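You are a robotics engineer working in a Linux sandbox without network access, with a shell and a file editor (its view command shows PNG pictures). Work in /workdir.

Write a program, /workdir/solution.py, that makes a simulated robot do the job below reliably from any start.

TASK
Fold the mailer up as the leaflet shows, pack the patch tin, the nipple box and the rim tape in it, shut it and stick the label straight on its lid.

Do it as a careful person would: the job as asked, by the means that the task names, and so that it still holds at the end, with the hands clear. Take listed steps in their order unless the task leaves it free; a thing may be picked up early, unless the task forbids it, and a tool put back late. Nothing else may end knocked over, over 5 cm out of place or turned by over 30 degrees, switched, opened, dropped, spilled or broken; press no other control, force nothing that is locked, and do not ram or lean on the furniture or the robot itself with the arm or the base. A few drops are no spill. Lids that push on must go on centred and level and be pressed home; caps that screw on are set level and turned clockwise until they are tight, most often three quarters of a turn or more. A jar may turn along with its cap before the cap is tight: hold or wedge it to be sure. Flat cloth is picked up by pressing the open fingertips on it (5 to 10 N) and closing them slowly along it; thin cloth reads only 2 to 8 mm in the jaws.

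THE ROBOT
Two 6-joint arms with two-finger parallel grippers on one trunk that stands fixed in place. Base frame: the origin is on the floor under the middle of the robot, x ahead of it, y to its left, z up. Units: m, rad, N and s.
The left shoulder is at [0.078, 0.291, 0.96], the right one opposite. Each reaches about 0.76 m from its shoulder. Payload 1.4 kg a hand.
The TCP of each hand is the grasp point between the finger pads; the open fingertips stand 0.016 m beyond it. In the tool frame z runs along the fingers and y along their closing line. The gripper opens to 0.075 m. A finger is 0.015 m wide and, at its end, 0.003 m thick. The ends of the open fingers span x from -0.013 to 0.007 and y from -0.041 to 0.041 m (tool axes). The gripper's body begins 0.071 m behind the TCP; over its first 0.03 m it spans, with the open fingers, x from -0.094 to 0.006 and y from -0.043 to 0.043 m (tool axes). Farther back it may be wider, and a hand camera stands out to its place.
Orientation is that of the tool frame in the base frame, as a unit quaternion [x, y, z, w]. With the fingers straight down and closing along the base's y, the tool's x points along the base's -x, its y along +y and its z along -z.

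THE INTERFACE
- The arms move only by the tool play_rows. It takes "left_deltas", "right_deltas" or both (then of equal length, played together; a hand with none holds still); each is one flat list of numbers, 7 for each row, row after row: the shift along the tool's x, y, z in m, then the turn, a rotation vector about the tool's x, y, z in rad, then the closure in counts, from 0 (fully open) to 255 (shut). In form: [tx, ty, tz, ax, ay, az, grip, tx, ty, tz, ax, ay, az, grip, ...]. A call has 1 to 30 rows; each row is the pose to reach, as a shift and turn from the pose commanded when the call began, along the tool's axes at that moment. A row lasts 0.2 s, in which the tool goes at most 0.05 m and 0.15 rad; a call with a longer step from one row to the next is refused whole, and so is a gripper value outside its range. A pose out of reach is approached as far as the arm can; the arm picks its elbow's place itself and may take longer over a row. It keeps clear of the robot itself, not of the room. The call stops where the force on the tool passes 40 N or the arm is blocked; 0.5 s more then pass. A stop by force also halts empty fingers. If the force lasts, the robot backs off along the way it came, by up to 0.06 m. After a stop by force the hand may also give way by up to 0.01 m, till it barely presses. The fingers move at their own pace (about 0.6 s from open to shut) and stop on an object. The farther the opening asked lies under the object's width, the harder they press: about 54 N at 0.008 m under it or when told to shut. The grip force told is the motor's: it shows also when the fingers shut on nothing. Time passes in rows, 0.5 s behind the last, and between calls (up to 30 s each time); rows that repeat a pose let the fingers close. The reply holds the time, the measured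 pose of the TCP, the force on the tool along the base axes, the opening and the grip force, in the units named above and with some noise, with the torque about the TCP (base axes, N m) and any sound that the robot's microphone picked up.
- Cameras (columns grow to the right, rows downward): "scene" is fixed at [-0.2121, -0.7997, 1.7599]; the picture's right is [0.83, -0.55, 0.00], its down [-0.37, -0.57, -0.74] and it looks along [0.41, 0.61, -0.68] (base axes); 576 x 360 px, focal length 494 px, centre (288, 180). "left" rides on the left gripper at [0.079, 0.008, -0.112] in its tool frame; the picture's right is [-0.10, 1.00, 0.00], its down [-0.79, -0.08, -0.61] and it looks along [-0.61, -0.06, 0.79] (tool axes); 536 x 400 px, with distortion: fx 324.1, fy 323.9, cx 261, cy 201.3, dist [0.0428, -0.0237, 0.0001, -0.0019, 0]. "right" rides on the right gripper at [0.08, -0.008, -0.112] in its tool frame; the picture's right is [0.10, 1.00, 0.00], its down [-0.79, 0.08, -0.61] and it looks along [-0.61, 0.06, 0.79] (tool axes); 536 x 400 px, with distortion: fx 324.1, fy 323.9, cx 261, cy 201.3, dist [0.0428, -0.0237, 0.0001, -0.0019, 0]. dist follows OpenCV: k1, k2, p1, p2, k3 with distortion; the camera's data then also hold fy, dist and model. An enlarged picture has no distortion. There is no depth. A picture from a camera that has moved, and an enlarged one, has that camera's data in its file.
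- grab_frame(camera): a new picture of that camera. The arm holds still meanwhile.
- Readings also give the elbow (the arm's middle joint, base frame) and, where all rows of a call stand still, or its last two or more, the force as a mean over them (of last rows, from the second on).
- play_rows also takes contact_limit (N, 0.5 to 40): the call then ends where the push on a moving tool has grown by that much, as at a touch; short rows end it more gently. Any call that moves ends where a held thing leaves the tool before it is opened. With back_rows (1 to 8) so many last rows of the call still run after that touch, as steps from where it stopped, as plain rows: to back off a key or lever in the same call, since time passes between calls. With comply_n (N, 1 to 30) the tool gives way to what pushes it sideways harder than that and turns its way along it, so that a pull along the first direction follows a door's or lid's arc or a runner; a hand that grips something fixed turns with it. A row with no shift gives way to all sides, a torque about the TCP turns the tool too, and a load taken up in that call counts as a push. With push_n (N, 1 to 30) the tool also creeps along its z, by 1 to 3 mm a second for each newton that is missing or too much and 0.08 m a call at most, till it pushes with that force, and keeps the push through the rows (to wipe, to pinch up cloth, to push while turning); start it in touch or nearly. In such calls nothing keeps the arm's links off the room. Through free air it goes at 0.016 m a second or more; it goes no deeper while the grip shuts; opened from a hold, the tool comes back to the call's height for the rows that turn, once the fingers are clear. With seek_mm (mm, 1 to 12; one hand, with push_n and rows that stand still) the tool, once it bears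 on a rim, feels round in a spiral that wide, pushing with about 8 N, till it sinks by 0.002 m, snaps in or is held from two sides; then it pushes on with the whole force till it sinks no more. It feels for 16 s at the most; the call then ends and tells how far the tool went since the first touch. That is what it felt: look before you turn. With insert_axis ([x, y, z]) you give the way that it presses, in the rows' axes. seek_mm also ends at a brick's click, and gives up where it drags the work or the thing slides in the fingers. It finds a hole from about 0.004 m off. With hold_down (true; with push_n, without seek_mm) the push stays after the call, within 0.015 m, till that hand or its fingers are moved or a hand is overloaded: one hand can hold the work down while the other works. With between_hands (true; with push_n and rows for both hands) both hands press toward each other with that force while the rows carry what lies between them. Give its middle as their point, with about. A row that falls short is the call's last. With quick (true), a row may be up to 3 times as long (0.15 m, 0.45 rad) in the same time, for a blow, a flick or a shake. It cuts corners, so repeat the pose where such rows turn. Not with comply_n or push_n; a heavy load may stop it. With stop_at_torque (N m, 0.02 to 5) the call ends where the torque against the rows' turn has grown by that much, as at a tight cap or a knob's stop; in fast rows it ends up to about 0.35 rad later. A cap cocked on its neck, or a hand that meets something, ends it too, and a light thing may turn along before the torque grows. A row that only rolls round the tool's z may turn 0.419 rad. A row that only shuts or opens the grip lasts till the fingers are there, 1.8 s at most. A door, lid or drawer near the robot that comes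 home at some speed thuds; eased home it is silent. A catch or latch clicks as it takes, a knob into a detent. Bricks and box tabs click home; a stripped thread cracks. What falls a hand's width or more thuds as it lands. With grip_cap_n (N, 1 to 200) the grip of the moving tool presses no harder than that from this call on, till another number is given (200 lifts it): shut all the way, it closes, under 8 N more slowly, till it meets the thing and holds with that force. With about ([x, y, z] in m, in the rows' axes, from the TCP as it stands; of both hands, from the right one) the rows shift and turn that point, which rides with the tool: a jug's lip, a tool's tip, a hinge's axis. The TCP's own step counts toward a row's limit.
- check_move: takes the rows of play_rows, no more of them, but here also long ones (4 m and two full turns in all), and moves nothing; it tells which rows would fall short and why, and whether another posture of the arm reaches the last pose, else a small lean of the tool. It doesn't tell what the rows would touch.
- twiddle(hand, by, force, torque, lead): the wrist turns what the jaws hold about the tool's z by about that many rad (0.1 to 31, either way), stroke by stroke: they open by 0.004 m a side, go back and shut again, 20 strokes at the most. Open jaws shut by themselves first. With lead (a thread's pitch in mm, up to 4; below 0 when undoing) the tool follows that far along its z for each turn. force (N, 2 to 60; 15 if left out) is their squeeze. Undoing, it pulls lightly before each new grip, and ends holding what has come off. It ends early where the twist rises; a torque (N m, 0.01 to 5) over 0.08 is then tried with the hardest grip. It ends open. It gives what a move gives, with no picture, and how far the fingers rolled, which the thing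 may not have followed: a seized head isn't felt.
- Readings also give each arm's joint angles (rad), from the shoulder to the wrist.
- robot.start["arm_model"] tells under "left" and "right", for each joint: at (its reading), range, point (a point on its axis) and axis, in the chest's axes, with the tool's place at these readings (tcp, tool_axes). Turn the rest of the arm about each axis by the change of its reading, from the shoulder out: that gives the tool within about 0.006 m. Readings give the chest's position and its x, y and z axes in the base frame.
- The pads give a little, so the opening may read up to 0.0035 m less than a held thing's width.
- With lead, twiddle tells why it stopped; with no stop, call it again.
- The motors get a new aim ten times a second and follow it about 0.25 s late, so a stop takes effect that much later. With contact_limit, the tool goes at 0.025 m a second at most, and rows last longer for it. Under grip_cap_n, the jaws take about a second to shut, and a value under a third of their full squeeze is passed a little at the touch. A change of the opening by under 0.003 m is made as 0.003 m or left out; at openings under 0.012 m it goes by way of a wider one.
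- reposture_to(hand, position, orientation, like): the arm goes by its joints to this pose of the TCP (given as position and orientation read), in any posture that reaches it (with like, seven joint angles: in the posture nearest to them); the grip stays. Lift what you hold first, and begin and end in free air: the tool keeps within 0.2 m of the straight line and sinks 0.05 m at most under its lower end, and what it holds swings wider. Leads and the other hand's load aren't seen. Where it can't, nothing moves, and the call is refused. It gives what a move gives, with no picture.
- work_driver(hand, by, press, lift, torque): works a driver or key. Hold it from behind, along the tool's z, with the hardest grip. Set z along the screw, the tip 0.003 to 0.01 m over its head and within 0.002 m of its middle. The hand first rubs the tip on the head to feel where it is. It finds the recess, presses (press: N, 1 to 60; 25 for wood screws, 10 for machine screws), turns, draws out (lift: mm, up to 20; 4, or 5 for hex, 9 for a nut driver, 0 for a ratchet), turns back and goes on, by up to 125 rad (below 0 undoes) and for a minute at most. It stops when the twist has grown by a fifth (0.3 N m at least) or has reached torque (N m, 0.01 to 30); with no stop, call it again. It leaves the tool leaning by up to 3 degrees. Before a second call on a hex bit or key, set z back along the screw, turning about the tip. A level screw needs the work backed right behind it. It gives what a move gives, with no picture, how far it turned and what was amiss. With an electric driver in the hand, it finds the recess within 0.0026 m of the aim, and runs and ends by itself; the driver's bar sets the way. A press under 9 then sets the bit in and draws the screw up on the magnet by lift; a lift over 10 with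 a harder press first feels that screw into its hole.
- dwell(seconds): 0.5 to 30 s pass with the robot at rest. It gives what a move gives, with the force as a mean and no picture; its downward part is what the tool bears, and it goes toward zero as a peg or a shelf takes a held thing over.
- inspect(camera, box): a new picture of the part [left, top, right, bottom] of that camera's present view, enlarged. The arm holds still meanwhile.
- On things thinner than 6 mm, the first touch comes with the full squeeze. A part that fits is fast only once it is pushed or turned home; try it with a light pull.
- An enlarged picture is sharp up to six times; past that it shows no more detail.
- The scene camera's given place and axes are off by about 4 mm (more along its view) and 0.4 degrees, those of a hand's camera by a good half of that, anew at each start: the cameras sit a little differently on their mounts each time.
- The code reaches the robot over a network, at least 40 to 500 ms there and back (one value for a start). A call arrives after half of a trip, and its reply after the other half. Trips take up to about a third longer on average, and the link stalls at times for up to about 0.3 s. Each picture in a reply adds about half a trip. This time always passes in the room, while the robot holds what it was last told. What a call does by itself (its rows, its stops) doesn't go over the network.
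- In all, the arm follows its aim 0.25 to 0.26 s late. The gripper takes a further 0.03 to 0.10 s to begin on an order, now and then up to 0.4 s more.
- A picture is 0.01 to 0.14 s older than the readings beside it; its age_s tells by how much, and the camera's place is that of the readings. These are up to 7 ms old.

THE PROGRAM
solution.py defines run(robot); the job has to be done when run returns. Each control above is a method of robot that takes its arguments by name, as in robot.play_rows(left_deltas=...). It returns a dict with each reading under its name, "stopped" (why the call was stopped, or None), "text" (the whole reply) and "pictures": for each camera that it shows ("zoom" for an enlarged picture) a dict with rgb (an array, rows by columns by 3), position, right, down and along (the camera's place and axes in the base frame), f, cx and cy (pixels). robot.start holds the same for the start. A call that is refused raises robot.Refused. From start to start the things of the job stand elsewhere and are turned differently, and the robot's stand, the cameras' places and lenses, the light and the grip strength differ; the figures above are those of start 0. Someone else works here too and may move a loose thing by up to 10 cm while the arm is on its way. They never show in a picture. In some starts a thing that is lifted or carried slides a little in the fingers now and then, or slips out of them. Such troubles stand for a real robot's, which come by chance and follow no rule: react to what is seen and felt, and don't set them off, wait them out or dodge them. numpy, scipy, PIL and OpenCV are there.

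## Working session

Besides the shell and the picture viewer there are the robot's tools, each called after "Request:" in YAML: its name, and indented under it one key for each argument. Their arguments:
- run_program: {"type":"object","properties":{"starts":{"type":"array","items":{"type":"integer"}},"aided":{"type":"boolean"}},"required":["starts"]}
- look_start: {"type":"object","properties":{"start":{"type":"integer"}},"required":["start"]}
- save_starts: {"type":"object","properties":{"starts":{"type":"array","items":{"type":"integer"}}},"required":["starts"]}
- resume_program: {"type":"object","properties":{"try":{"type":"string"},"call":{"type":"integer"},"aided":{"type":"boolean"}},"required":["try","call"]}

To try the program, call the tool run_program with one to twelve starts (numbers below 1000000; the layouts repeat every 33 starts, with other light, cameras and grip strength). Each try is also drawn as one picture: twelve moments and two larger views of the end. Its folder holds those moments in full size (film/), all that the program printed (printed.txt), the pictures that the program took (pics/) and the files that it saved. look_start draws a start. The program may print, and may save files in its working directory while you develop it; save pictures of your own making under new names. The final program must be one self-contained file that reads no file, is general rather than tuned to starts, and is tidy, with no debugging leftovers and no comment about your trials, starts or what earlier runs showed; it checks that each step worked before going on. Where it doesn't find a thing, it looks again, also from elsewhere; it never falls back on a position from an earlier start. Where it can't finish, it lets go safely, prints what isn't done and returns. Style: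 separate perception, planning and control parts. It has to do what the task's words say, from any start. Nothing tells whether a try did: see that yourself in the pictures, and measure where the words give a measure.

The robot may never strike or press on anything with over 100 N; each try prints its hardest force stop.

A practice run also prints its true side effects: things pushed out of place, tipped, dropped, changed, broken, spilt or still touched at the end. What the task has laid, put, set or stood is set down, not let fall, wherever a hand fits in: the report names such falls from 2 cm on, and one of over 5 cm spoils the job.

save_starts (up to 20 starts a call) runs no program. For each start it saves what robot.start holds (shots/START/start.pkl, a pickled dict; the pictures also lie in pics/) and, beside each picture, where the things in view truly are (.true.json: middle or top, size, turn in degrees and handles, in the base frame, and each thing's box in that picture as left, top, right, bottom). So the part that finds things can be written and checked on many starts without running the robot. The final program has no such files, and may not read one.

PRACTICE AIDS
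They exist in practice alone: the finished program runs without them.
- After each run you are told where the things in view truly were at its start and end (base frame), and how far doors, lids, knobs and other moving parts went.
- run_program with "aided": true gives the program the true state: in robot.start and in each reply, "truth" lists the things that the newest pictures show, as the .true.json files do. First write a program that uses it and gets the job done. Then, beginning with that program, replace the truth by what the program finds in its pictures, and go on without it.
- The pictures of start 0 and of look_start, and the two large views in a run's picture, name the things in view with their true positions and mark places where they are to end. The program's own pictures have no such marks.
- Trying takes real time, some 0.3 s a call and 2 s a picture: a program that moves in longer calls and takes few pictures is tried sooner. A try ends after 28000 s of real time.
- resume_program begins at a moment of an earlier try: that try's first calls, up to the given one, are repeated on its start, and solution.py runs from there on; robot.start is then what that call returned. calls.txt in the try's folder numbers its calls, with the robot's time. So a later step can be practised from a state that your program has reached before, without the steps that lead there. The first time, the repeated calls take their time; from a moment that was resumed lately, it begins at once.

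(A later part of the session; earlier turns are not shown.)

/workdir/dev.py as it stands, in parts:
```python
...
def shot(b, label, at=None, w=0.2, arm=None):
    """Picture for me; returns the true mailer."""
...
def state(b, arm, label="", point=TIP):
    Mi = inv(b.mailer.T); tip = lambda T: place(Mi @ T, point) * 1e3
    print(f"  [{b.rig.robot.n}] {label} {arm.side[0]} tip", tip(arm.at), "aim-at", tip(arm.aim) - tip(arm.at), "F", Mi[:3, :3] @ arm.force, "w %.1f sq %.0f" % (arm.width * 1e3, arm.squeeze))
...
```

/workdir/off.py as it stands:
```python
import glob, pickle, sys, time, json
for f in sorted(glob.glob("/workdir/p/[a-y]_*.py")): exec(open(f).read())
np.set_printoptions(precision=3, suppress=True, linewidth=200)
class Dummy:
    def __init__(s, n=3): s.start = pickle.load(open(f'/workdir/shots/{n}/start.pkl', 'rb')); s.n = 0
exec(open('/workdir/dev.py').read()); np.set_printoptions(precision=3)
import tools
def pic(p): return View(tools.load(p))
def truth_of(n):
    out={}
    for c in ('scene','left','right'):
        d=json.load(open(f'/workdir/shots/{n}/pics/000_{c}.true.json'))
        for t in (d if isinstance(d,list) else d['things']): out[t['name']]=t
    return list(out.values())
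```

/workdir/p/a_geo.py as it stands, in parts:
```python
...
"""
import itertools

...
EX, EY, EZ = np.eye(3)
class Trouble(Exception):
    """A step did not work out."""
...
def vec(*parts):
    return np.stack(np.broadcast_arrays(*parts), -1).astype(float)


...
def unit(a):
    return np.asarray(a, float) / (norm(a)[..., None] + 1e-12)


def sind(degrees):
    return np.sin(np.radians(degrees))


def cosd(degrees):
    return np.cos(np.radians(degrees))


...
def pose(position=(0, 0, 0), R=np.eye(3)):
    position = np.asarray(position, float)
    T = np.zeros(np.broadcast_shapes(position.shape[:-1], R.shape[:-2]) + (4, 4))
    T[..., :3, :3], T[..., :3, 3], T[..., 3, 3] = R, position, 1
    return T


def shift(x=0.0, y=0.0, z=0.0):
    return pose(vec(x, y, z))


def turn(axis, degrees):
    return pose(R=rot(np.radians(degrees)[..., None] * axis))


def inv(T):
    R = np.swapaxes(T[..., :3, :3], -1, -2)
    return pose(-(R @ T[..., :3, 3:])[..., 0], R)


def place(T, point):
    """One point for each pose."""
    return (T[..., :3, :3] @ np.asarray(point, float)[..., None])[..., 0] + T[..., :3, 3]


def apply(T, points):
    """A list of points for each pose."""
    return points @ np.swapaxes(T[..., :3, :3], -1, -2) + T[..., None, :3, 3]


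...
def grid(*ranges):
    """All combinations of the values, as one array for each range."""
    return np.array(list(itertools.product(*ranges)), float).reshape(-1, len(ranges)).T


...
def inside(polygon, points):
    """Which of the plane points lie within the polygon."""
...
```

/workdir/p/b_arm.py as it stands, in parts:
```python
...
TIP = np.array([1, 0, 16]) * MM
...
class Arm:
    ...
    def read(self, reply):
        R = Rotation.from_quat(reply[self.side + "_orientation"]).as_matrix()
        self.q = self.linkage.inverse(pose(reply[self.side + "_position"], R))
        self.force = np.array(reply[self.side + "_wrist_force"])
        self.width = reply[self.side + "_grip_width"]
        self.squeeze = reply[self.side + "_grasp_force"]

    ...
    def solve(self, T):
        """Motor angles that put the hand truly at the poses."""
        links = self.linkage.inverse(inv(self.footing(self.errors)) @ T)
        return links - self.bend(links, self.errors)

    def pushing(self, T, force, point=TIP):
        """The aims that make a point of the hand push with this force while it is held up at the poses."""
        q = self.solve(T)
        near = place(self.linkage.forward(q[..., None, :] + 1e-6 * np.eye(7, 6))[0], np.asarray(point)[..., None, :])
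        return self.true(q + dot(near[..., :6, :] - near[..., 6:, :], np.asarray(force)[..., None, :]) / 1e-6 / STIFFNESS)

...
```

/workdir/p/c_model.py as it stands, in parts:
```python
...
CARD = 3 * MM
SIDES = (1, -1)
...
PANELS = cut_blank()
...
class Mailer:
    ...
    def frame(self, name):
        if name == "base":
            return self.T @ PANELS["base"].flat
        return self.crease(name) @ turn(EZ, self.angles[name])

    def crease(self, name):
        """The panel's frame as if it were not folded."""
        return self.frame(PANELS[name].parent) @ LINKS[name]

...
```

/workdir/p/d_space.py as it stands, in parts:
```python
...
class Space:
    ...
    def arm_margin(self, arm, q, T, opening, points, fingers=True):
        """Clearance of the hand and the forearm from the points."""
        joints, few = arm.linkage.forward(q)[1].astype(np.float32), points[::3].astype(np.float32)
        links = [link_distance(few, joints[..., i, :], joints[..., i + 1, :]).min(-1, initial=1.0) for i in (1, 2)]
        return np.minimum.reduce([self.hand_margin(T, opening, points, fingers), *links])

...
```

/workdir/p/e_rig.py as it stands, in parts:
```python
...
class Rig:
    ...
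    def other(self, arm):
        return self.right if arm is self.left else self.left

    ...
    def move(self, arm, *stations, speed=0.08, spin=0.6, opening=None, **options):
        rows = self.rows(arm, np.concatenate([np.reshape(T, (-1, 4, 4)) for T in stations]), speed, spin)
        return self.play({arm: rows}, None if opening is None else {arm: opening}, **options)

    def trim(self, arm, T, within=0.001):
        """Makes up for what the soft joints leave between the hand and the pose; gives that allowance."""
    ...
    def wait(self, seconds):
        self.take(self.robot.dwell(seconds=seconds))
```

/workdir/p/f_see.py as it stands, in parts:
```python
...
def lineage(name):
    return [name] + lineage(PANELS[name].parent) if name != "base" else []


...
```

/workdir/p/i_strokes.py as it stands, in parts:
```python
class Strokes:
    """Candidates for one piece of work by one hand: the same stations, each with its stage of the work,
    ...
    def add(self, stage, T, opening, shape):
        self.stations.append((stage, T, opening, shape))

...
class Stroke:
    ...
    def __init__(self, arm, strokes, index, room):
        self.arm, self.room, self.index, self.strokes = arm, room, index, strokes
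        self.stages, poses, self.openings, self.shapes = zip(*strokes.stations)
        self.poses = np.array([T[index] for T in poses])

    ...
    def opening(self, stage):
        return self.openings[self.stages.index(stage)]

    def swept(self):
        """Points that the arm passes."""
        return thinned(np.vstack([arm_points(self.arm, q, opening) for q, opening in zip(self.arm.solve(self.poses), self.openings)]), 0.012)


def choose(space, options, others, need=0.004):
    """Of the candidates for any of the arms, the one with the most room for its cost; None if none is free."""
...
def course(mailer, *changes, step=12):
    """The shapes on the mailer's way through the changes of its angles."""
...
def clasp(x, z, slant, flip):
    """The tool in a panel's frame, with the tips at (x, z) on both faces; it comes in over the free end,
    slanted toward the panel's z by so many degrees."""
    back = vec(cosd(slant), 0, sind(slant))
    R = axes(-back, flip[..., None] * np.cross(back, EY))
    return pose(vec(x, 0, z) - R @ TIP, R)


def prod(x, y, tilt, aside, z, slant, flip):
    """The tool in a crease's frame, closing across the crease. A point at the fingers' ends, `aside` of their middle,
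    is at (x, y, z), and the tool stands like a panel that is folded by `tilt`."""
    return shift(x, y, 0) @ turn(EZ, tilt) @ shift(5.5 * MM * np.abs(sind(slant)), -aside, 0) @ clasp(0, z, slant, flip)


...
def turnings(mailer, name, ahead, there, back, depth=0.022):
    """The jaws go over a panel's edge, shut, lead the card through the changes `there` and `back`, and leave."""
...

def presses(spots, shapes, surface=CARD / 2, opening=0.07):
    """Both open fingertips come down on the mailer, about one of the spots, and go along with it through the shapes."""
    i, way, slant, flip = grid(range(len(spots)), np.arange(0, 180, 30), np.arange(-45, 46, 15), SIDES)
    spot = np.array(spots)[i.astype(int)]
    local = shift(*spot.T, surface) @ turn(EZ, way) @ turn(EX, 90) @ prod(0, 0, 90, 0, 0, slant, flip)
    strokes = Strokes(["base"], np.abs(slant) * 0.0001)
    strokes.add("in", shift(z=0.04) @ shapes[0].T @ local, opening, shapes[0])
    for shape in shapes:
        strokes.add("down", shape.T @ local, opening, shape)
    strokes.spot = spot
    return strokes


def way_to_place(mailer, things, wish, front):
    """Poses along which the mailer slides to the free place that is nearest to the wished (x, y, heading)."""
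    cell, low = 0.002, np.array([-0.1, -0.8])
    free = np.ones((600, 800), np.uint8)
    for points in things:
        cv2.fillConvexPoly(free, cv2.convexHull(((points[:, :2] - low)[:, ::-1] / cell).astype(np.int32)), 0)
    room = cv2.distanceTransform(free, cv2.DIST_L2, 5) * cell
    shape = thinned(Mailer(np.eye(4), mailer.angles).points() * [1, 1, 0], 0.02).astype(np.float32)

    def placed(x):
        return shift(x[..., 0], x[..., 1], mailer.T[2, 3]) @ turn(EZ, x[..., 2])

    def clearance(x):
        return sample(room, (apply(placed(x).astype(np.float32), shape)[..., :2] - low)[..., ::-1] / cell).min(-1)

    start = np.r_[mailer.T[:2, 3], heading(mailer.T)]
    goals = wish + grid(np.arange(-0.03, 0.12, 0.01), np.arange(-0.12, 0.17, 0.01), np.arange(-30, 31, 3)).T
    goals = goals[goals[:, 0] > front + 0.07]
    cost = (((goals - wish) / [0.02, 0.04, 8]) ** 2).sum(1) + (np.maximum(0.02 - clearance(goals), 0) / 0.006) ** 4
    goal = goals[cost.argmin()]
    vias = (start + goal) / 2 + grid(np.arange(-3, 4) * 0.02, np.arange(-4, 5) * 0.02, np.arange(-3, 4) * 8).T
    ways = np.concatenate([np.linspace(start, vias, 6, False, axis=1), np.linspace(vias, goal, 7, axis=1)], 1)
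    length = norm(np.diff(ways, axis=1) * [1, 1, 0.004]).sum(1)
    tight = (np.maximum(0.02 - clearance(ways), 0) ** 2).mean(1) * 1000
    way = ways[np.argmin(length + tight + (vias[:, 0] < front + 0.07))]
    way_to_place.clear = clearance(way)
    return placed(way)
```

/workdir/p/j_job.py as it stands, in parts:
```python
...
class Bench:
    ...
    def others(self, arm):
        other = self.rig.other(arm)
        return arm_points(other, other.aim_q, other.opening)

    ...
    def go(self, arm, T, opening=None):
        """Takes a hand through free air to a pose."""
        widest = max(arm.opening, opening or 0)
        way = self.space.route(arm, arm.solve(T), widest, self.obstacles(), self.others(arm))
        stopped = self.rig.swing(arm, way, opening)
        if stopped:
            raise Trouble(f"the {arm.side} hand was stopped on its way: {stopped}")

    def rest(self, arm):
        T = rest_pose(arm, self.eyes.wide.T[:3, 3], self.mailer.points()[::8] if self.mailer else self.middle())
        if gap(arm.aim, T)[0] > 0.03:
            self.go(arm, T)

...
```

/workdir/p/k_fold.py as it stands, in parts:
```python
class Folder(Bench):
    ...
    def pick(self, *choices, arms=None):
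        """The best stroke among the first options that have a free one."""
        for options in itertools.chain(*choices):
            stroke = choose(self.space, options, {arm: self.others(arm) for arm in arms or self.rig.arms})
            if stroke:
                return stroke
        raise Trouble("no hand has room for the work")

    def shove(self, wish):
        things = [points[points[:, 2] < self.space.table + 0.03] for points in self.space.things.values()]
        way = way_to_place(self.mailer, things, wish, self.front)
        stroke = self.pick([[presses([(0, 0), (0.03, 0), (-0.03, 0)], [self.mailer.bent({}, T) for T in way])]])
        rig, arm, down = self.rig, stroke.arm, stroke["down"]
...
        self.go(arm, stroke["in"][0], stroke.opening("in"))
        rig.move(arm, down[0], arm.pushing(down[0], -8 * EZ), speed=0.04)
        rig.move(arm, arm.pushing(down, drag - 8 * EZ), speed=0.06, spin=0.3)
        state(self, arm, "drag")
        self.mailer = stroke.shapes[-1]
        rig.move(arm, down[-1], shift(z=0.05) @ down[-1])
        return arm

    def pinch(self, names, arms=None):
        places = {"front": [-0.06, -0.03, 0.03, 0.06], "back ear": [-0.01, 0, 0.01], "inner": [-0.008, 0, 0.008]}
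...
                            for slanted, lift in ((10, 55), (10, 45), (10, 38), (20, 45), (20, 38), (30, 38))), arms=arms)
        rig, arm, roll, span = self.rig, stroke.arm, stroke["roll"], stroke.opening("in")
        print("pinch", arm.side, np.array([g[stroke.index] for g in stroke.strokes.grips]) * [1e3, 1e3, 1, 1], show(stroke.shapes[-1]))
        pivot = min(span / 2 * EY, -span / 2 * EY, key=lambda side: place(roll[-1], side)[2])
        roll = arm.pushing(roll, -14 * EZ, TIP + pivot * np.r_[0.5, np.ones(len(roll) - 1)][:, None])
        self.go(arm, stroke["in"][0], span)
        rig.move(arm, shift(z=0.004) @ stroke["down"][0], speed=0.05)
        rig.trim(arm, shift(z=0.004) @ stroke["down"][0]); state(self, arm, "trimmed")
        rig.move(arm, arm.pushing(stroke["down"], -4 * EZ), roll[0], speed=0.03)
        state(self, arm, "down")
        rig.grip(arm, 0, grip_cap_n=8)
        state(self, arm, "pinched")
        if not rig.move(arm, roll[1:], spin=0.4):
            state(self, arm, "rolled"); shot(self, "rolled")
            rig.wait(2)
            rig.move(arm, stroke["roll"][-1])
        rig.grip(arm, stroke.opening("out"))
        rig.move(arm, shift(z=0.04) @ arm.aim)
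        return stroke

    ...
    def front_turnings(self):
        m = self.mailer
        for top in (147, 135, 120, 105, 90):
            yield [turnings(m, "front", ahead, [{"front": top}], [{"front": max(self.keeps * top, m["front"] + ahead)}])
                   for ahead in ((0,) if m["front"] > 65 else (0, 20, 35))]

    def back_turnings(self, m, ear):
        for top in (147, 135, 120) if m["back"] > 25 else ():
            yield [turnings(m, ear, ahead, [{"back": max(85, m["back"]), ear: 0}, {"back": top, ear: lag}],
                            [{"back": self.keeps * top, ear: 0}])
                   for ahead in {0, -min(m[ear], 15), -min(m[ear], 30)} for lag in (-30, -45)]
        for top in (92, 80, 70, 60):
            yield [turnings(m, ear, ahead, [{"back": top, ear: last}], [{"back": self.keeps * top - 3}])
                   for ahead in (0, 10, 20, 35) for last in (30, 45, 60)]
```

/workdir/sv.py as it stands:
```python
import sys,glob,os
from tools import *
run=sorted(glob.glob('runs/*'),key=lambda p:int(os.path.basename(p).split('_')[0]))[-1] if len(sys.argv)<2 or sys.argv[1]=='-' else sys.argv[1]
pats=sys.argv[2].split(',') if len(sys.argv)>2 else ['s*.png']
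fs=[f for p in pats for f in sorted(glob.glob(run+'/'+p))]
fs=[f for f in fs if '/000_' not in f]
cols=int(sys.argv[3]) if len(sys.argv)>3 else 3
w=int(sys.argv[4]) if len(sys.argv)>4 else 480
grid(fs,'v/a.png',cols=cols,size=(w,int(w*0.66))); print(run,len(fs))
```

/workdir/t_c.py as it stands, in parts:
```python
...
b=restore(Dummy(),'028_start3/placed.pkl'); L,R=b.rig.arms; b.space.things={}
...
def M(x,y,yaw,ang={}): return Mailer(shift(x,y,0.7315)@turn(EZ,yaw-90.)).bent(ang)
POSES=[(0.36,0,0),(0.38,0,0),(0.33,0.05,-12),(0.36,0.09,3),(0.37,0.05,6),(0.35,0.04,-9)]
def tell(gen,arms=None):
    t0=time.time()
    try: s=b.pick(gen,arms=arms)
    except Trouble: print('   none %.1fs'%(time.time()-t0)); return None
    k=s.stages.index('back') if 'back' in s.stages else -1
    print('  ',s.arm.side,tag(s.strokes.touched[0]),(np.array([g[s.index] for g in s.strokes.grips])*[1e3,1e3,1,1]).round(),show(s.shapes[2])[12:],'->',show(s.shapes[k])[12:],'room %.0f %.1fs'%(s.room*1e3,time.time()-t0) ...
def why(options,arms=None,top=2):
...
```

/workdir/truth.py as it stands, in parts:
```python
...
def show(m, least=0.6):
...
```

Request:
resume_program:
  try: "026_start3"
  call: 35
  aided: true

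```text
start 3: the program crashed; ended at 206 s after 66 calls; force stops 0; side effects: none; picture: runs/033_start3/film.png
truly, at the start (base frame, m): mailer middle [0.408, 0.012, 0.731], turned -91.0 degrees; patch tin middle [0.557, -0.332, 0.742], turned 161.0 degrees; mailer inside top [0.412, 0.012, 0.733], turned -91.0 degrees; nipple box middle [0.583, -0.265, 0.742], turned 152.0 degrees; rim tape middle [0.616, -0.198, 0.742], turned 157.0 degrees; label middle [0.422, 0.416, 0.805], turned -115.0 degrees; mailer left front ear middle [0.318, 0.123, 0.731], turned to -0.0 degrees (shut 90.0, open 0.0); mailer left outer wall middle [0.409, 0.137, 0.731], turned to -0.0 degrees (shut 90.0, open 0.0); mailer front wall middle [0.315, 0.013, 0.731], turned to 0.0 degrees (shut 90.0, open 0.0); mailer left wall top middle [0.41, 0.177, 0.731], turned to 0.0 degrees (shut 90.0, open 0.0); mailer left inner wall middle [0.41, 0.216, 0.731], turned to 0.0 degrees (shut 90.0, open 0.0); mailer left back ear middle [0.501, 0.121, 0.731], turned to 0.0 degrees (shut 90.0, open 0.0); mailer right front ear middle [0.315, -0.097, 0.731], turned to -0.0 degrees (shut 90.0, open 0.0); mailer back wall middle [0.501, 0.011, 0.731], turned to -0.0 degrees (shut 90.0, open 0.0); mailer right outer wall middle [0.406, -0.113, 0.731], turned to -0.0 degrees (shut 90.0, open 0.0); mailer left lid wing middle [0.593, 0.114, 0.731], turned to 0.0 degrees (shut 90.0, open 0.0)
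truly, at the end (base frame, m): mailer middle [0.493, 0.015, 0.732], turned -91.0 degrees; patch tin middle [0.56, -0.334, 0.742], turned 161.0 degrees; mailer inside top [0.497, 0.015, 0.733], turned -91.0 degrees; nipple box middle [0.586, -0.267, 0.742], turned 152.0 degrees; rim tape middle [0.619, -0.201, 0.742], turned 157.0 degrees; label middle [0.422, 0.416, 0.805], turned -115.0 degrees; mailer left front ear middle [0.426, 0.126, 0.764], turned to 0.0 degrees (shut 90.0, open 0.0); mailer front wall middle [0.424, 0.016, 0.765], turned to 69.6 degrees (shut 90.0, open 0.0); mailer left outer wall middle [0.494, 0.14, 0.732], turned to 0.1 degrees (shut 90.0, open 0.0); mailer left wall top middle [0.495, 0.18, 0.732], turned to 0.0 degrees (shut 90.0, open 0.0); mailer left inner wall middle [0.495, 0.219, 0.732], turned to 0.0 degrees (shut 90.0, open 0.0); mailer left back ear middle [0.586, 0.124, 0.732], turned to 0.2 degrees (shut 90.0, open 0.0); mailer back wall middle [0.586, 0.014, 0.732], turned to -0.0 degrees (shut 90.0, open 0.0); mailer right outer wall middle [0.491, -0.11, 0.732], turned to 0.0 degrees (shut 90.0, open 0.0); mailer right wall top middle [0.491, -0.15, 0.732], turned to -0.0 degrees (shut 90.0, open 0.0); mailer right back ear middle [0.583, -0.096, 0.732], turned to 0.4 degrees (shut 90.0, open 0.0)
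truly, parts that move: mailer left front ear turns from 90 (shut) to 0 (open) degrees: -0 at the start, -0 to -0 on the way, 0 at the end; mailer left outer wall turns from 90 (shut) to 0 (open) degrees: -0 at the start, -0 to 0.2 on the way, 0.1 at the end; mailer front wall turns from 90 (shut) to 0 (open) degrees: 0 at the start, 0 to 118.6 on the way, 69.6 at the end; mailer left wall top turns from 90 (shut) to 0 (open) degrees: 0 at the start, 0 to 0 on the way, 0 at the end; mailer left inner wall turns from 90 (shut) to 0 (open) degrees: 0 at the start, 0 to 0 on the way, 0 at the end; mailer left back ear turns from 90 (shut) to 0 (open) degrees: 0 at the start, 0 to 0.2 on the way, 0.2 at the end; mailer right front ear turns from 90 (shut) to 0 (open) degrees: -0 at the start, -0 to -0 on the way, 0 at the end; mailer back wall turns from 90 (shut) to 0 (open) degrees: -0 at the start, -0 to 0.6 on the way, -0 at the end
65.8 -95.1  -2. ] aim-at [-8.6 -9.9 -6.4] F [ 1.3 -1.4 22.4] w 72.0 sq 0
  [59] pinched l tip [-66.2 -94.8  -2. ] aim-at [ -8.3 -10.2  -6.4] F [ 1.  -3.6 23.5] w 65.8 sq 13
  [60] rolled l tip [-65.2 -80.6  22.7] aim-at [  2.6  16.8 -21.2] F [-0.2 -2.5 13.4] w 61.8 sq 9
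[61] rolled: true at 368.4,18.9,0.9 front=69
[66] pinched: true at 372.1,18.3,1.1 front=38
lead left [ 57.1 -29.   45.    1. ] at 367.0,20.4,0.9 front=147 room 8
  [69] shut l tip [ 33.6 -66.2  59.9] aim-at [-4.7 -6.9 -5.4] F [-0.6 -1.4  3. ] w 2.7 sq 29
[70] shut: true at 398.1,13.9,2.0 front=60
  [71] stopped: stopped in row 13 (left hand): the held thing left the tool; the commanded pose is now the measured one
  [71] led l tip [ 29.6 -16.6  40.3] aim-at [0. 0. 0.] F [-0.6  0.   0.1] w 0.0 sq 43
[72] led: true at 482.9,16.4,1.4 front=36
[77] front: true at 489.9,16.0,-0.0 front=31
lead left [57.1 37.3 45.   1. ] at 484.7,17.6,-0.2 front=120 room 18
  [80] shut l tip [-36.8 -92.2  45.1] aim-at [-0.5 -0.6 -1.1] F [ 1.2  0.4 -1.8] w 2.6 sq 34
[81] shut: true at 492.6,15.9,-0.4 front=49
  [82] led l tip [-35.3 -25.3  52.7] aim-at [-2.  -2.7 -3.3] F [-0.8 -5.6  3.7] w 2.6 sq 33
[83] led: true at 493.8,15.3,-0.8 front=118
[88] front: true at 491.7,14.0,-0.2 front=68
lead right [ 57.1 -42.2 -45.   -1. ] at 486.5,15.7,-0.4 front=120 room 18
  [91] shut r tip [ 42.5 -77.   53.6] aim-at [-0.2 -0.6 -0.6] F [0.1 0.2 0. ] w 2.7 sq 29
[92] shut: true at 493.8,14.2,-0.7 front=69
  [93] led r tip [ 43.1 -26.1  52. ] aim-at [-0.9 -2.  -2.5] F [ 1.4 -7.   2.4] w 2.7 sq 29
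[94] led: true at 492.9,15.7,-0.4 front=119
[99] front: true at 492.9,15.0,-0.7 front=70
[101] front: true at 492.9,15.0,-0.7 front=70
SAVED front after call 101 t=205
not ('back ear', -1)
not ('back ear', 1)
Traceback (most recent call last):
  File "solution.py", line 1413, in run
    s = b.pinch([ear]); b.aid("pinched")
  File "solution.py", line 1257, in pinch
    stroke = self.pick(([pinches(self.mailer, name, places[kind(name)], lift, slanted) for name in names]
  File "solution.py", line 1239, in pick
    raise Trouble("no hand has room for the work")
<run_path>.Trouble: no hand has room for the work
```

```bash
cd /workdir && head -32 runs/033_start3/printed.txt | cut -c1-150; python3 sv.py - 's0[4-9]*.png,s1[0-2]*.png' 3 440
```

```text
from /workdir/runs/026_start3/cal2.pkl
  [38] drag l tip [ -7.  -45.4  -0.4] aim-at [  3.7 -17.   -5.8] F [-1.9  6.6 14.1] w 70.1 sq 0
planned at 360.0,20.0,0.0 
[40] shoved: true at 371.4,19.0,0.6 
[42] placed: true at 371.3,19.0,0.5 
SAVED placed after call 42 t=82
pinch left [ 0. 60. 10.  1.] at 366.2,21.0,0.4 front=45
  [45] trimmed l tip [-60.3 -98.3   5.1] aim-at [ 0.7  0.3 -0.8] F [-0.7  0.4  2. ] w 75.0 sq 0
  [46] down l tip [-65.1 -99.9  -1.6] aim-at [-9.4 -7.9 -6.8] F [ 2.7 -5.2 25.7] w 74.6 sq 0
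  [47] pinched l tip [-65.4 -97.3  -2. ] aim-at [ -9.1 -10.5  -6.4] F [ 0.2 -3.7 25.6] w 67.0 sq 10
  [48] rolled l tip [-64.  -82.7  24.5] aim-at [  1.4  16.5 -21.4] F [ 0.7  1.3 18.1] w 66.9 sq 9
[49] rolled: true at 370.7,19.0,0.5 front=45
[54] pinched: true at 371.3,19.1,0.6 front=21
pinch left [ 0. 60. 10.  1.] at 366.1,21.1,0.4 front=66
  [57] trimmed l tip [-60.1 -94.8   4.8] aim-at [-0.8 -1.1 -0.7] F [0.1 1.2 0.4] w 72.0 sq 0
  [58] down l tip [-65.8 -95.1  -2. ] aim-at [-8.6 -9.9 -6.4] F [ 1.3 -1.4 22.4] w 72.0 sq 0
  [59] pinched l tip [-66.2 -94.8  -2. ] aim-at [ -8.3 -10.2  -6.4] F [ 1.  -3.6 23.5] w 65.8 sq 13
  [60] rolled l tip [-65.2 -80.6  22.7] aim-at [  2.6  16.8 -21.2] F [-0.2 -2.5 13.4] w 61.8 sq 9
[61] rolled: true at 368.4,18.9,0.9 front=69
[66] pinched: true at 372.1,18.3,1.1 front=38
lead left [ 57.1 -29.   45.    1. ] at 367.0,20.4,0.9 front=147 room 8
  [69] shut l tip [ 33.6 -66.2  59.9] aim-at [-4.7 -6.9 -5.4] F [-0.6 -1.4  3. ] w 2.7 sq 29
[70] shut: true at 398.1,13.9,2.0 front=60
  [71] stopped: stopped in row 13 (left hand): the held thing left the tool; the commanded pose is now the measured one
  [71] led l tip [ 29.6 -16.6  40.3] aim-at [0. 0. 0.] F [-0.6  0.   0.1] w 0.0 sq 43
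[72] led: true at 482.9,16.4,1.4 front=36
[77] front: true at 489.9,16.0,-0.0 front=31
lead left [57.1 37.3 45.   1. ] at 484.7,17.6,-0.2 front=120 room 18
  [80] shut l tip [-36.8 -92.2  45.1] aim-at [-0.5 -0.6 -1.1] F [ 1.2  0.4 -1.8] w 2.6 sq 34
[81] shut: true at 492.6,15.9,-0.4 front=49
  [82] led l tip [-35.3 -25.3  52.7] aim-at [-2.  -2.7 -3.3] F [-0.8 -5.6  3.7] w 2.6 sq 33
[83] led: true at 493.8,15.3,-0.8 front=118
runs/033_start3 9
```

View /workdir/v/a.png

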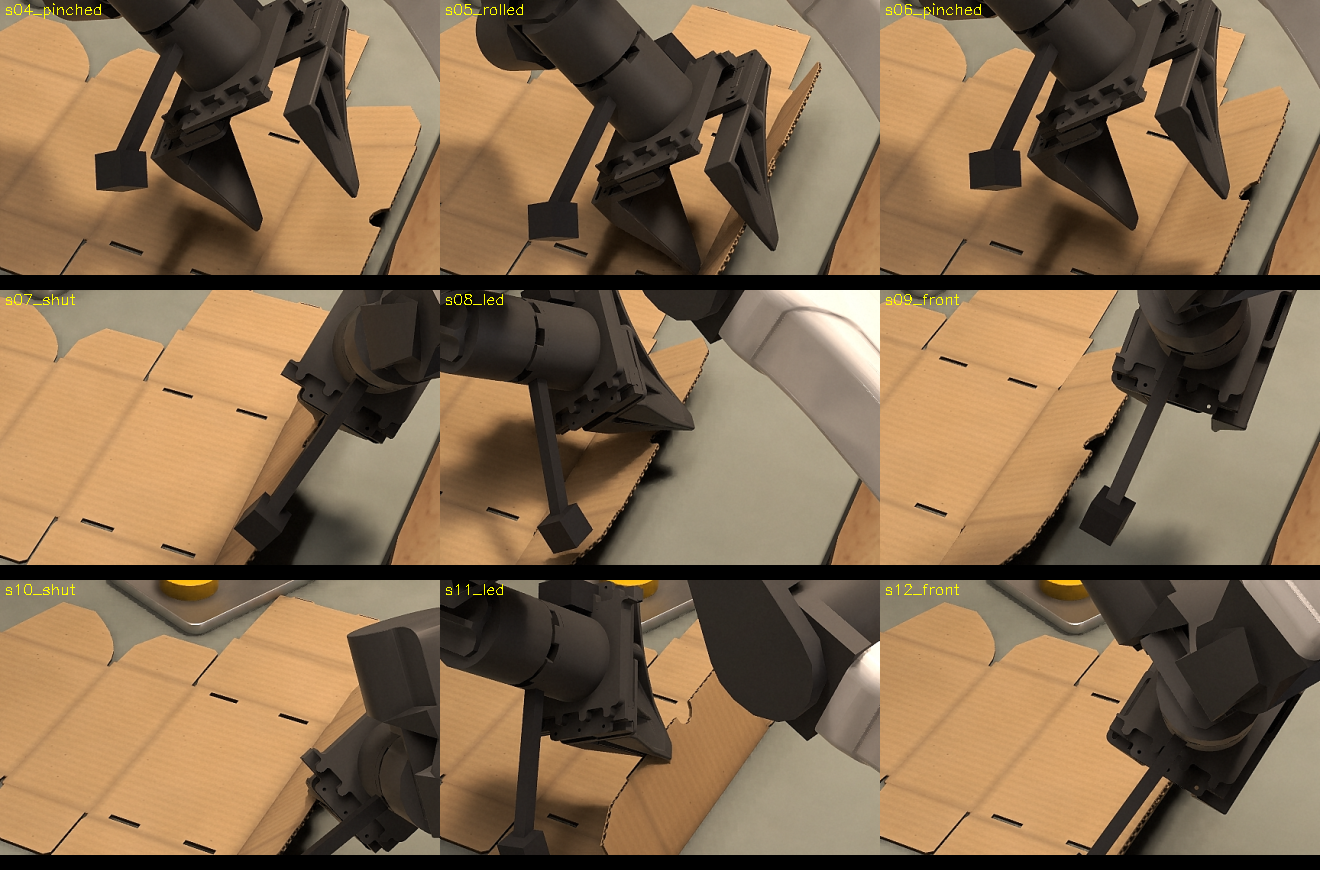

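```bash
cd /workdir && sed -i 's/((0,) if m\["front"\] > 65 else (0, 20, 35))/((0,) if m["front"] > 65 else (0, 10, 20))/; s/for ahead in (0, 10, 20, 35) for last/for ahead in (0, 10, 20) for last/' p/k_fold.py && cat > t1.py <<'EOF'
exec(open('/workdir/t_c.py').read())
for P in POSES:
    print(P)
    for r in (38,46):
        b.mailer=M(*P,{'front':r}); tell(b.front_turnings())
    for r in (18,33,42):
        tell(b.back_turnings(M(*P,{'front':87,('back ear',-1):r}),('back ear',-1)))
EOF
python3 t1.py
```

```text
(0.36, 0, 0)
   none 0.1s
   right front [ 57. -42. -45.  -1.] ,0.0 front=66 -> ,0.0 front=147 room 7 0.1s
   left beL [30. -1. 15. -1.] ,0.0 front=87 beL=38 -> ,0.0 front=87 back=70 beL=45 room 5 0.5s
   left beL [30. 15. 15. -1.] ,0.0 front=87 beL=43 -> ,0.0 front=87 back=80 beL=60 room 8 0.5s
   left beL [30. 15. 15. -1.] ,0.0 front=87 beL=42 -> ,0.0 front=87 back=80 beL=60 room 8 0.6s
(0.38, 0, 0)
   left front [41. -8. 15.  1.] ,0.0 front=58 -> ,0.0 front=120 room 6 0.2s
   right front [ 47.  13. -45.  -1.] ,0.0 front=66 -> ,0.0 front=147 room 9 0.1s
   left beL [29.  5.  0. -1.] ,0.0 front=87 beL=38 -> ,0.0 front=87 back=60 beL=60 room 8 0.7s
   left beL [30. -1. 15. -1.] ,0.0 front=87 beL=53 -> ,0.0 front=87 back=70 beL=45 room 5 0.7s
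   left beL [30. -1. 15. -1.] ,0.0 front=87 beL=52 -> ,0.0 front=87 back=70 beL=45 room 5 0.8s
(0.33, 0.05, -12)
   none 0.1s
   left front [57. 52. 45.  1.] 0,-12.0 front=66 -> 0,-12.0 front=135 room 6 0.1s
   left beL [29.  5.  0. -1.] 0,-12.0 front=87 beL=38 -> 0,-12.0 front=87 back=60 beL=60 room 8 0.7s
   left beL [ 30. -17.  15.  -1.] 0,-12.0 front=87 beL=53 -> 0,-12.0 front=87 back=60 beL=45 room 10 0.9s
   left beL [ 30. -17.  15.  -1.] 0,-12.0 front=87 beL=62 -> 0,-12.0 front=87 back=60 beL=60 room 18 1.0s
(0.36, 0.09, 3)
   none 0.1s
   left front [ 43. -14.  30.   1.] 0,3.0 front=66 -> 0,3.0 front=135 room 15 0.2s
   left beL [30. -1. 15. -1.] 0,3.0 front=87 beL=38 -> 0,3.0 front=87 back=70 beL=45 room 5 0.5s
   left beL [20. 23. 15. -1.] 0,3.0 front=87 beL=53 -> 0,3.0 front=87 back=80 beL=60 room 11 0.5s
   left beL [20. 23. 15. -1.] 0,3.0 front=87 beL=62 -> 0,3.0 front=87 back=80 beL=60 room 11 0.6s
(0.37, 0.05, 6)
   left front [40. -3.  0.  1.] 0,6.0 front=58 -> 0,6.0 front=120 room 5 0.1s
   left front [ 54. -54.  30.   1.] 0,6.0 front=66 -> 0,6.0 front=135 room 22 0.2s
   left beL [30. 15. 15. -1.] 0,6.0 front=87 beL=38 -> 0,6.0 front=87 back=70 beL=30 room 5 0.5s
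   left beL [20. 23. 15. -1.] 0,6.0 front=87 beL=53 -> 0,6.0 front=87 back=80 beL=60 room 14 0.6s
   left beL [20. 23. 15. -1.] 0,6.0 front=87 beL=42 -> 0,6.0 front=87 back=80 beL=60 room 14 0.6s
(0.35, 0.04, -9)
   none 0.1s
   left front [57. 52. 45.  1.] 0,-9.0 front=66 -> 0,-9.0 front=135 room 9 0.2s
   left beL [29.  5.  0. -1.] 0,-9.0 front=87 beL=38 -> 0,-9.0 front=87 back=60 beL=60 room 8 0.6s
   left beL [29.  5.  0. -1.] 0,-9.0 front=87 beL=33 -> 0,-9.0 front=87 back=60 beL=60 room 8 0.9s
   left beL [ 30. -17.  15.  -1.] 0,-9.0 front=87 beL=62 -> 0,-9.0 front=87 back=60 beL=45 room 13 0.9s
```

```bash
cd /workdir && python3 - <<'EOF'
p='p/i_strokes.py'; s=open(p).read()
a=s.index('def presses('); z=s.index('def way_to_place')
s=s[:a]+'''def against(F, outline, T):
    """The poses T, shifted square to a panel till the shut fingers just touch its outer face."""
    up, side = grid(np.arange(0, 0.06, 0.002), SIDES)
    across = side * (0.003 + np.maximum(0.17 * up, 0.33 * up - 0.0045))
    fingers = np.vstack([vec(x, across, TIP[2] - up) for x in (0.0065, -0.0045 - up)])
    local = apply(inv(F) @ T, fingers)
    depth = np.where(inside(outline, local[..., [0, 2]]), local[..., 1], -0.003).max(-1) + CARD / 2
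    return pose(-depth[:, None] * F[:3, 1]) @ T


def sweeps(shapes, name, reach, places, firsts, lasts):
    """The shut fingers go under a raised panel and push on its outer face through the shapes. The tool begins
    and ends standing like a wall that is folded by one of `firsts` and one of `lasts`."""
    z, first, last, slant, roll = grid(places, firsts, lasts, np.arange(-30, 31, 15), (0, 90, 180, 270))
    strokes = Strokes([name], (np.abs(slant) + first - min(firsts)) * 0.0001)
    for share, shape in zip(np.linspace(0, 1, len(shapes)), shapes):
        F, tilt = shape.frame(name), turn(EZ, first + share * (last - first))
        R = (shape.crease(lineage(name)[-1]) @ tilt @ clasp(0, z, slant, 1 + 0 * z) @ turn(EZ, roll))[:, :3, :3]
        T = against(F, PANELS[name].shape, pose(place(F, vec(reach, 0, z)) - R @ TIP, R))
        if not share:
            under = pose(-0.004 * F[:3, 1]) @ T
            strokes.add("in", pose((PANELS[name].length - reach + 0.012) * F[:3, 0]) @ under, 0.0, shape)
            strokes.add("under", under, 0.0, shape)
        strokes.add("there", T, 0.0, shape)
    strokes.grips = first / 1e3, z, slant, roll + last / 1000
    return strokes


def presses(spots, shapes, surface=CARD / 2, opening=0.07):
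    """Both open fingertips come down on the mailer, about one of the spots, and stay on it through the shapes.
    A spot is its place, the heading of the line between the tips, and its cost."""
    i, slant, flip = grid(range(len(spots)), np.arange(-45, 46, 15), SIDES)
    x, y, way, cost = np.array(spots)[i.astype(int)].T
    local = shift(x, y, surface) @ turn(EZ, way) @ turn(EX, 90) @ prod(0, 0, 90, 0, 0, slant, flip)
    strokes = Strokes(["base"], cost + np.abs(slant) * 0.0002)
    strokes.add("in", shift(z=0.04) @ shapes[0].T @ local, opening, shapes[0])
    for shape in shapes:
        strokes.add("down", shape.T @ local, opening, shape)
    strokes.grips = x, y, way, slant
    return strokes


def holds(shapes, line=None):
    """Presses on card that lies flat all along; the nearer to the line of a push (a point and a way), the better."""
    lying = [name for name in PANELS if all(abs(shape[crease]) < 3 for shape in shapes for crease in lineage(name))]
    x, y, way = grid(np.arange(-0.15, 0.151, 0.025), np.arange(-0.1, 0.11, 0.02), np.arange(0, 180, 30))
    on = {}
    for reach in (-0.045, -0.035, 0.035, 0.045):
        for across in (-0.01, 0.01):
            tips = vec(x + reach * cosd(way) - across * sind(way), y + reach * sind(way) + across * cosd(way), 0)
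            on[reach, across] = np.any([inside(PANELS[name].shape, apply(inv(PANELS[name].flat), tips)[:, [0, 2]]) for name in lying], 0)
    cost = 0.1 * np.abs(np.cross(vec(x, y, 0) - line[0], line[1])[:, 2]) if line else 0 * x
    return presses(vec(x, y, way, cost + 0.03 * np.hypot(x, y))[np.all(list(on.values()), 0)], shapes)


'''+s[z:]
open(p,'w').write(s)
p='p/k_fold.py'; s=open(p).read()
s=s.replace("presses([(0, 0), (0.03, 0), (-0.03, 0)], ","presses(grid((-0.03, 0, 0.03), [0], np.arange(0, 180, 30), [0]).T, ")
a=s.index('    def shove')
s=s[:a]+'''    def pick_held(self, choices, pushes=False):
        """A stroke for one hand, and a press by the other that holds the mailer meanwhile."""
        for options in choices:
            pairs = []
            for arm in self.rig.arms:
                stroke = choose(self.space, options, {arm: None})
                if stroke:
                    tips = place(inv(self.mailer.T) @ stroke["there"], TIP)
                    line = (tips[0], unit((tips[-1] - tips[0]) * [1, 1, 0])) if pushes else None
                    hold = choose(self.space, [holds(stroke.shapes[::2], line)], {self.rig.other(arm): stroke.swept()})
                    pairs += [(stroke, hold)] if hold else []
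            if pairs:
                return max(pairs, key=lambda pair: pair[0].worth + pair[1].worth)
        raise Trouble("the hands have no room for the work")

    @contextlib.contextmanager
    def held(self, hold, force=15):
        """One hand presses the mailer on the table while the other works."""
        rig, arm, T = self.rig, hold.arm, hold["down"][0]
        print("hold", arm.side, np.array([g[hold.index] for g in hold.strokes.grips]) * [1e3, 1e3, 1, 1], "room %.0f" % (hold.room * 1e3))
        self.make_way(hold)
        self.go(arm, hold["in"][0], hold.opening("in"))
        rig.move(arm, T, arm.pushing(T, -force * EZ), speed=0.04)
        state(self, arm, "holds")
        try:
            yield
        finally:
            rig.move(arm, T, hold["in"])

    def make_way(self, stroke):
        """Sends the other hand to rest if it is in the stroke's way."""
        T = stroke.poses
        if self.space.arm_margin(stroke.arm, stroke.arm.solve(T), T, max(stroke.openings), self.others(stroke.arm)).min() < 0.03:
            self.rest(self.rig.other(stroke.arm))

    def sweep(self, stroke, linger=6):
        rig, arm, there = self.rig, stroke.arm, stroke["there"]
        print("sweep", arm.side, np.array([g[stroke.index] for g in stroke.strokes.grips]) * [1e3, 1e3, 1, 1], show(stroke.shapes[-1]), "room %.0f" % (stroke.room * 1e3))
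        self.go(arm, stroke["in"][0], 0.0)
        rig.trim(arm, stroke["in"][0], 0.002)
        rig.move(arm, stroke["under"], there[0], speed=0.04)
        state(self, arm, "under"); shot(self, "under")
        push = 5 * np.array([shape.frame(stroke.strokes.touched[0])[:3, 1] for shape in stroke.shapes[2:]])
        rig.move(arm, arm.pushing(there, push * np.linspace(0.2, 1, len(push))[:, None]), speed=0.06)
        state(self, arm, "swept"); shot(self, "swept")
        rig.wait(linger)
        back = there[:len(there) // 3:-1]
        rig.move(arm, back, shift(z=0.05) @ back[-1], speed=0.1)

'''+s[a:]
s=s.replace('''            stroke = choose(self.space, options, {arm: self.others(arm) for arm in arms or self.rig.arms})
            if stroke:
''','''            stroke = choose(self.space, options, dict.fromkeys(arms or self.rig.arms))
            if stroke:
''')
s=s.replace('''        drag = 6 * unit(np.gradient(place(down, TIP), axis=0) * [1, 1, 0])
''','''        drag = 6 * unit(np.gradient(place(down, TIP), axis=0) * [1, 1, 0])
        self.make_way(stroke)
''').replace('''        self.go(arm, stroke["in"][0], span)
''','''        self.make_way(stroke)
        self.go(arm, stroke["in"][0], span)
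''').replace('''        self.go(arm, stroke["in"][0], stroke.opening("in"))
        rig.move(arm, stroke["over"]''','''        self.make_way(stroke)
        self.go(arm, stroke["in"][0], stroke.opening("in"))
        rig.move(arm, stroke["over"]''').replace("-14 * EZ","-11 * EZ")
open(p,'w').write(s)
p='p/i_strokes.py'; s=open(p).read()
s=s.replace('''        self.arm, self.room, self.index, self.strokes = arm, room, index, strokes
''','''        self.arm, self.room, self.index, self.strokes = arm, room, index, strokes
        self.worth = min(room, 0.02) - (strokes.cost + np.zeros(len(strokes.stations[0][1])))[index]
''')
open(p,'w').write(s)
p='p/a_geo.py'; s=open(p).read()
s=s.replace("import itertools","import contextlib\nimport itertools")
open(p,'w').write(s)
EOF
cat >> t_c.py <<'EOF'
def desc(s): return '%s %s %s room %.0f'%(s.arm.side,tag(s.strokes.touched[0]),(np.array([g[s.index] for g in s.strokes.grips])*[1e3,1e3,1,1]).round(3).tolist(),s.room*1e3)
def pair(choices,pushes=False):
    t0=time.time()
    try: s,h=b.pick_held(choices,pushes)
    except Trouble: print('   none %.1fs'%(time.time()-t0)); return None
    print('  ',desc(s),'|',desc(h),'%.1fs'%(time.time()-t0)); return s,h
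EOF
cat > t1.py <<'EOF'
exec(open('/workdir/t_c.py').read())
for P in POSES:
    print(P)
    for r in (21,38):
        m=b.mailer=M(*P,{'front':r}); pair([[sweeps(course(m,{'front':149}),'front',0.052,(-0.05,-0.028,0.028,0.05),(45,55,65,75),(60,75,90,105))]],True)
    m=b.mailer=M(*P,{'front':87,'back':87})
    for ear in itertools.product(('front ear','back ear'),SIDES):
        pair([[turnings(m,ear,0,[{ear:top}],[{ear:90}])] for top in (160,150,140)])
EOF
python3 t1.py
```

```text
(0.36, 0, 0)
   none 0.0s
   left front [75.0, -28.0, 0.0, 0.06] room 7 | right base [25.0, 100.0, 120.0, 0.0] room 25 0.8s
   none 0.4s
   none 0.4s
   none 0.0s
   none 0.0s
(0.38, 0, 0)
   none 0.0s
   left front [75.0, 28.0, 0.0, 0.06] room 26 | right base [-25.0, 80.0, 120.0, 0.0] room 19 1.9s
   none 0.4s
   none 0.4s
   none 0.0s
   none 0.0s
(0.33, 0.05, -12)
   none 0.0s
   none 0.0s
   none 0.4s
   left feL [38.144, -12.4, -105.0, -1.0] room 4 | right base [125.0, -40.0, 0.0, 0.0] room 5 0.4s
   none 0.0s
   none 0.0s
(0.36, 0.09, 3)
   none 0.0s
   left front [75.0, -28.0, 0.0, 0.06] room 9 | right base [50.0, 80.0, 120.0, 0.0] room 20 0.6s
   none 0.3s
   none 0.2s
   none 0.0s
   none 0.0s
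(0.37, 0.05, 6)
   none 0.0s
   left front [75.0, 28.0, 0.0, 0.06] room 18 | right base [-25.0, 100.0, 90.0, 30.0] room 25 2.5s
   none 0.4s
   none 0.8s
   none 0.0s
   none 0.0s
(0.35, 0.04, -9)
   none 0.0s
   none 0.0s
   none 0.4s
   left feL [38.144, -12.4, -105.0, -1.0] room 4 | right base [125.0, 0.0, 0.0, 30.0] room 12 0.5s
   none 0.0s
   none 0.0s
```

```bash
cd /workdir && cat > t1.py <<'EOF'
exec(open('/workdir/t_c.py').read())
print(np.degrees(L.linkage.limits).round())
for P in POSES[:3]:
    print(P)
    for r in (21,38):
        m=b.mailer=M(*P,{'front':r}); why([sweeps(course(m,{'front':149}),'front',0.052,(-0.05,-0.028,0.028,0.05),(45,55,65,75,85),(60,75,90,105))],top=1)
    m=b.mailer=M(*P,{'front':87,'back':87})
    for ear in itertools.product(('front ear','back ear'),[-1]):
        why([turnings(m,ear,0,[{ear:150}],[{ear:90}])],top=1)
EOF
python3 t1.py
```

```text
[[-173.  148.]
 [ -88.  118.]
 [ -12.  161.]
 [ -74.  102.]
 [ -88.   88.]
 [-118.  118.]]
(0.36, 0, 0)
     left front [ 85. -50.  15.   0.] -3 table/stand at under ,0.0 front=21 | mins [60. -3. -2.  8.]
     right front [ 85.  50. -15. 180.] -3 table/stand at under ,0.0 front=21 | mins [42. -3. -2.  8.]
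     left front [85. 28.  0.  0.] 23 table/stand at in ,0.0 front=38 | mins [63. 23. 30. 30.]
     right front [ 85.  28. -30. 180.] 15 card at under ,0.0 front=38 | mins [83. 19. 15. 18.]
     left feL [ 32. -12. -90.  -1.] -10 joint5 at in ,0.0 front=87 back=87 | mins [-10. -10.  -5.  51.]
     right feL [ 18. -16. -90.  -1.] 1 card at there ,0.0 front=87 back=87 feL=150 | mins [ 9.  9.  1. 55.]
     left beL [36.  5. 45. -1.] -13 card at there ,0.0 front=87 back=87 beL=23 | mins [  7.   7. -13.  55.]
     right beL [28. 14. 90. -1.] -40 joint5 at over ,0.0 front=87 back=87 | mins [-40. -40. -34.  53.]
(0.38, 0, 0)
     left front [ 75. -28.  15.   0.] 3 table/stand at in ,0.0 front=21 | mins [89.  3. 20. 18.]
     right front [ 75.  28. -15. 180.] -2 table/stand at in ,0.0 front=21 | mins [91. -2. 20. 18.]
     left front [85. 28.  0.  0.] 30 touched at under ,0.0 front=38 | mins [74. 34. 30. 30.]
     right front [ 85. -28.   0. 180.] 30 touched at under ,0.0 front=38 | mins [38. 34. 30. 30.]
     left feL [ 32. -12. -90.  -1.] -5 joint5 at in ,0.0 front=87 back=87 | mins [-5. -5. -5. 51.]
     right feL [  38.  -12. -105.   -1.] 4 joint5 at there ,0.0 front=87 back=87 feL=150 | mins [ 4.  4.  4. 44.]
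     left beL [36.  5. 45. -1.] -13 card at there ,0.0 front=87 back=87 beL=23 | mins [ 11.  11. -13.  55.]
     right beL [28. 14. 90. -1.] -37 joint5 at over ,0.0 front=87 back=87 | mins [-37. -37. -34.  53.]
(0.33, 0.05, -12)
     left front [85. 28. 30.  0.] -11 table/stand at in 0,-12.0 front=21 | mins [ 23. -11.  14.   2.]
     right front [ 85.  28.   0. 180.] -8 card at under 0,-12.0 front=21 | mins [ 5. -6. -8. 10.]
     left front [ 85.  50.  15. 180.] -1 card at there 0,-12.0 front=49 | mins [17. 13. -1. 24.]
     right front [ 85.  50.   0. 180.] 3 card at there 0,-12.0 front=38 | mins [31.  6.  3. 30.]
     left feL [  38.  -12. -105.   -1.] 4 card at there 0,-12.0 front=87 back=87 feL=150 | mins [17. 17.  4. 44.]
     right feL [ 18. -16. -90.  -1.] -30 joint5 at there 0,-12.0 front=87 back=87 feL=150 | mins [-30. -30.   1.  55.]
     left beL [36.  5. 45. -1.] -13 card at there 0,-12.0 front=87 back=87 beL=23 | mins [ 38.  38. -13.  55.]
     right beL [ 34.  15. 105.  -1.] -73 joint5 at over 0,-12.0 front=87 back=87 | mins [-73. -73. -36.  47.]
```

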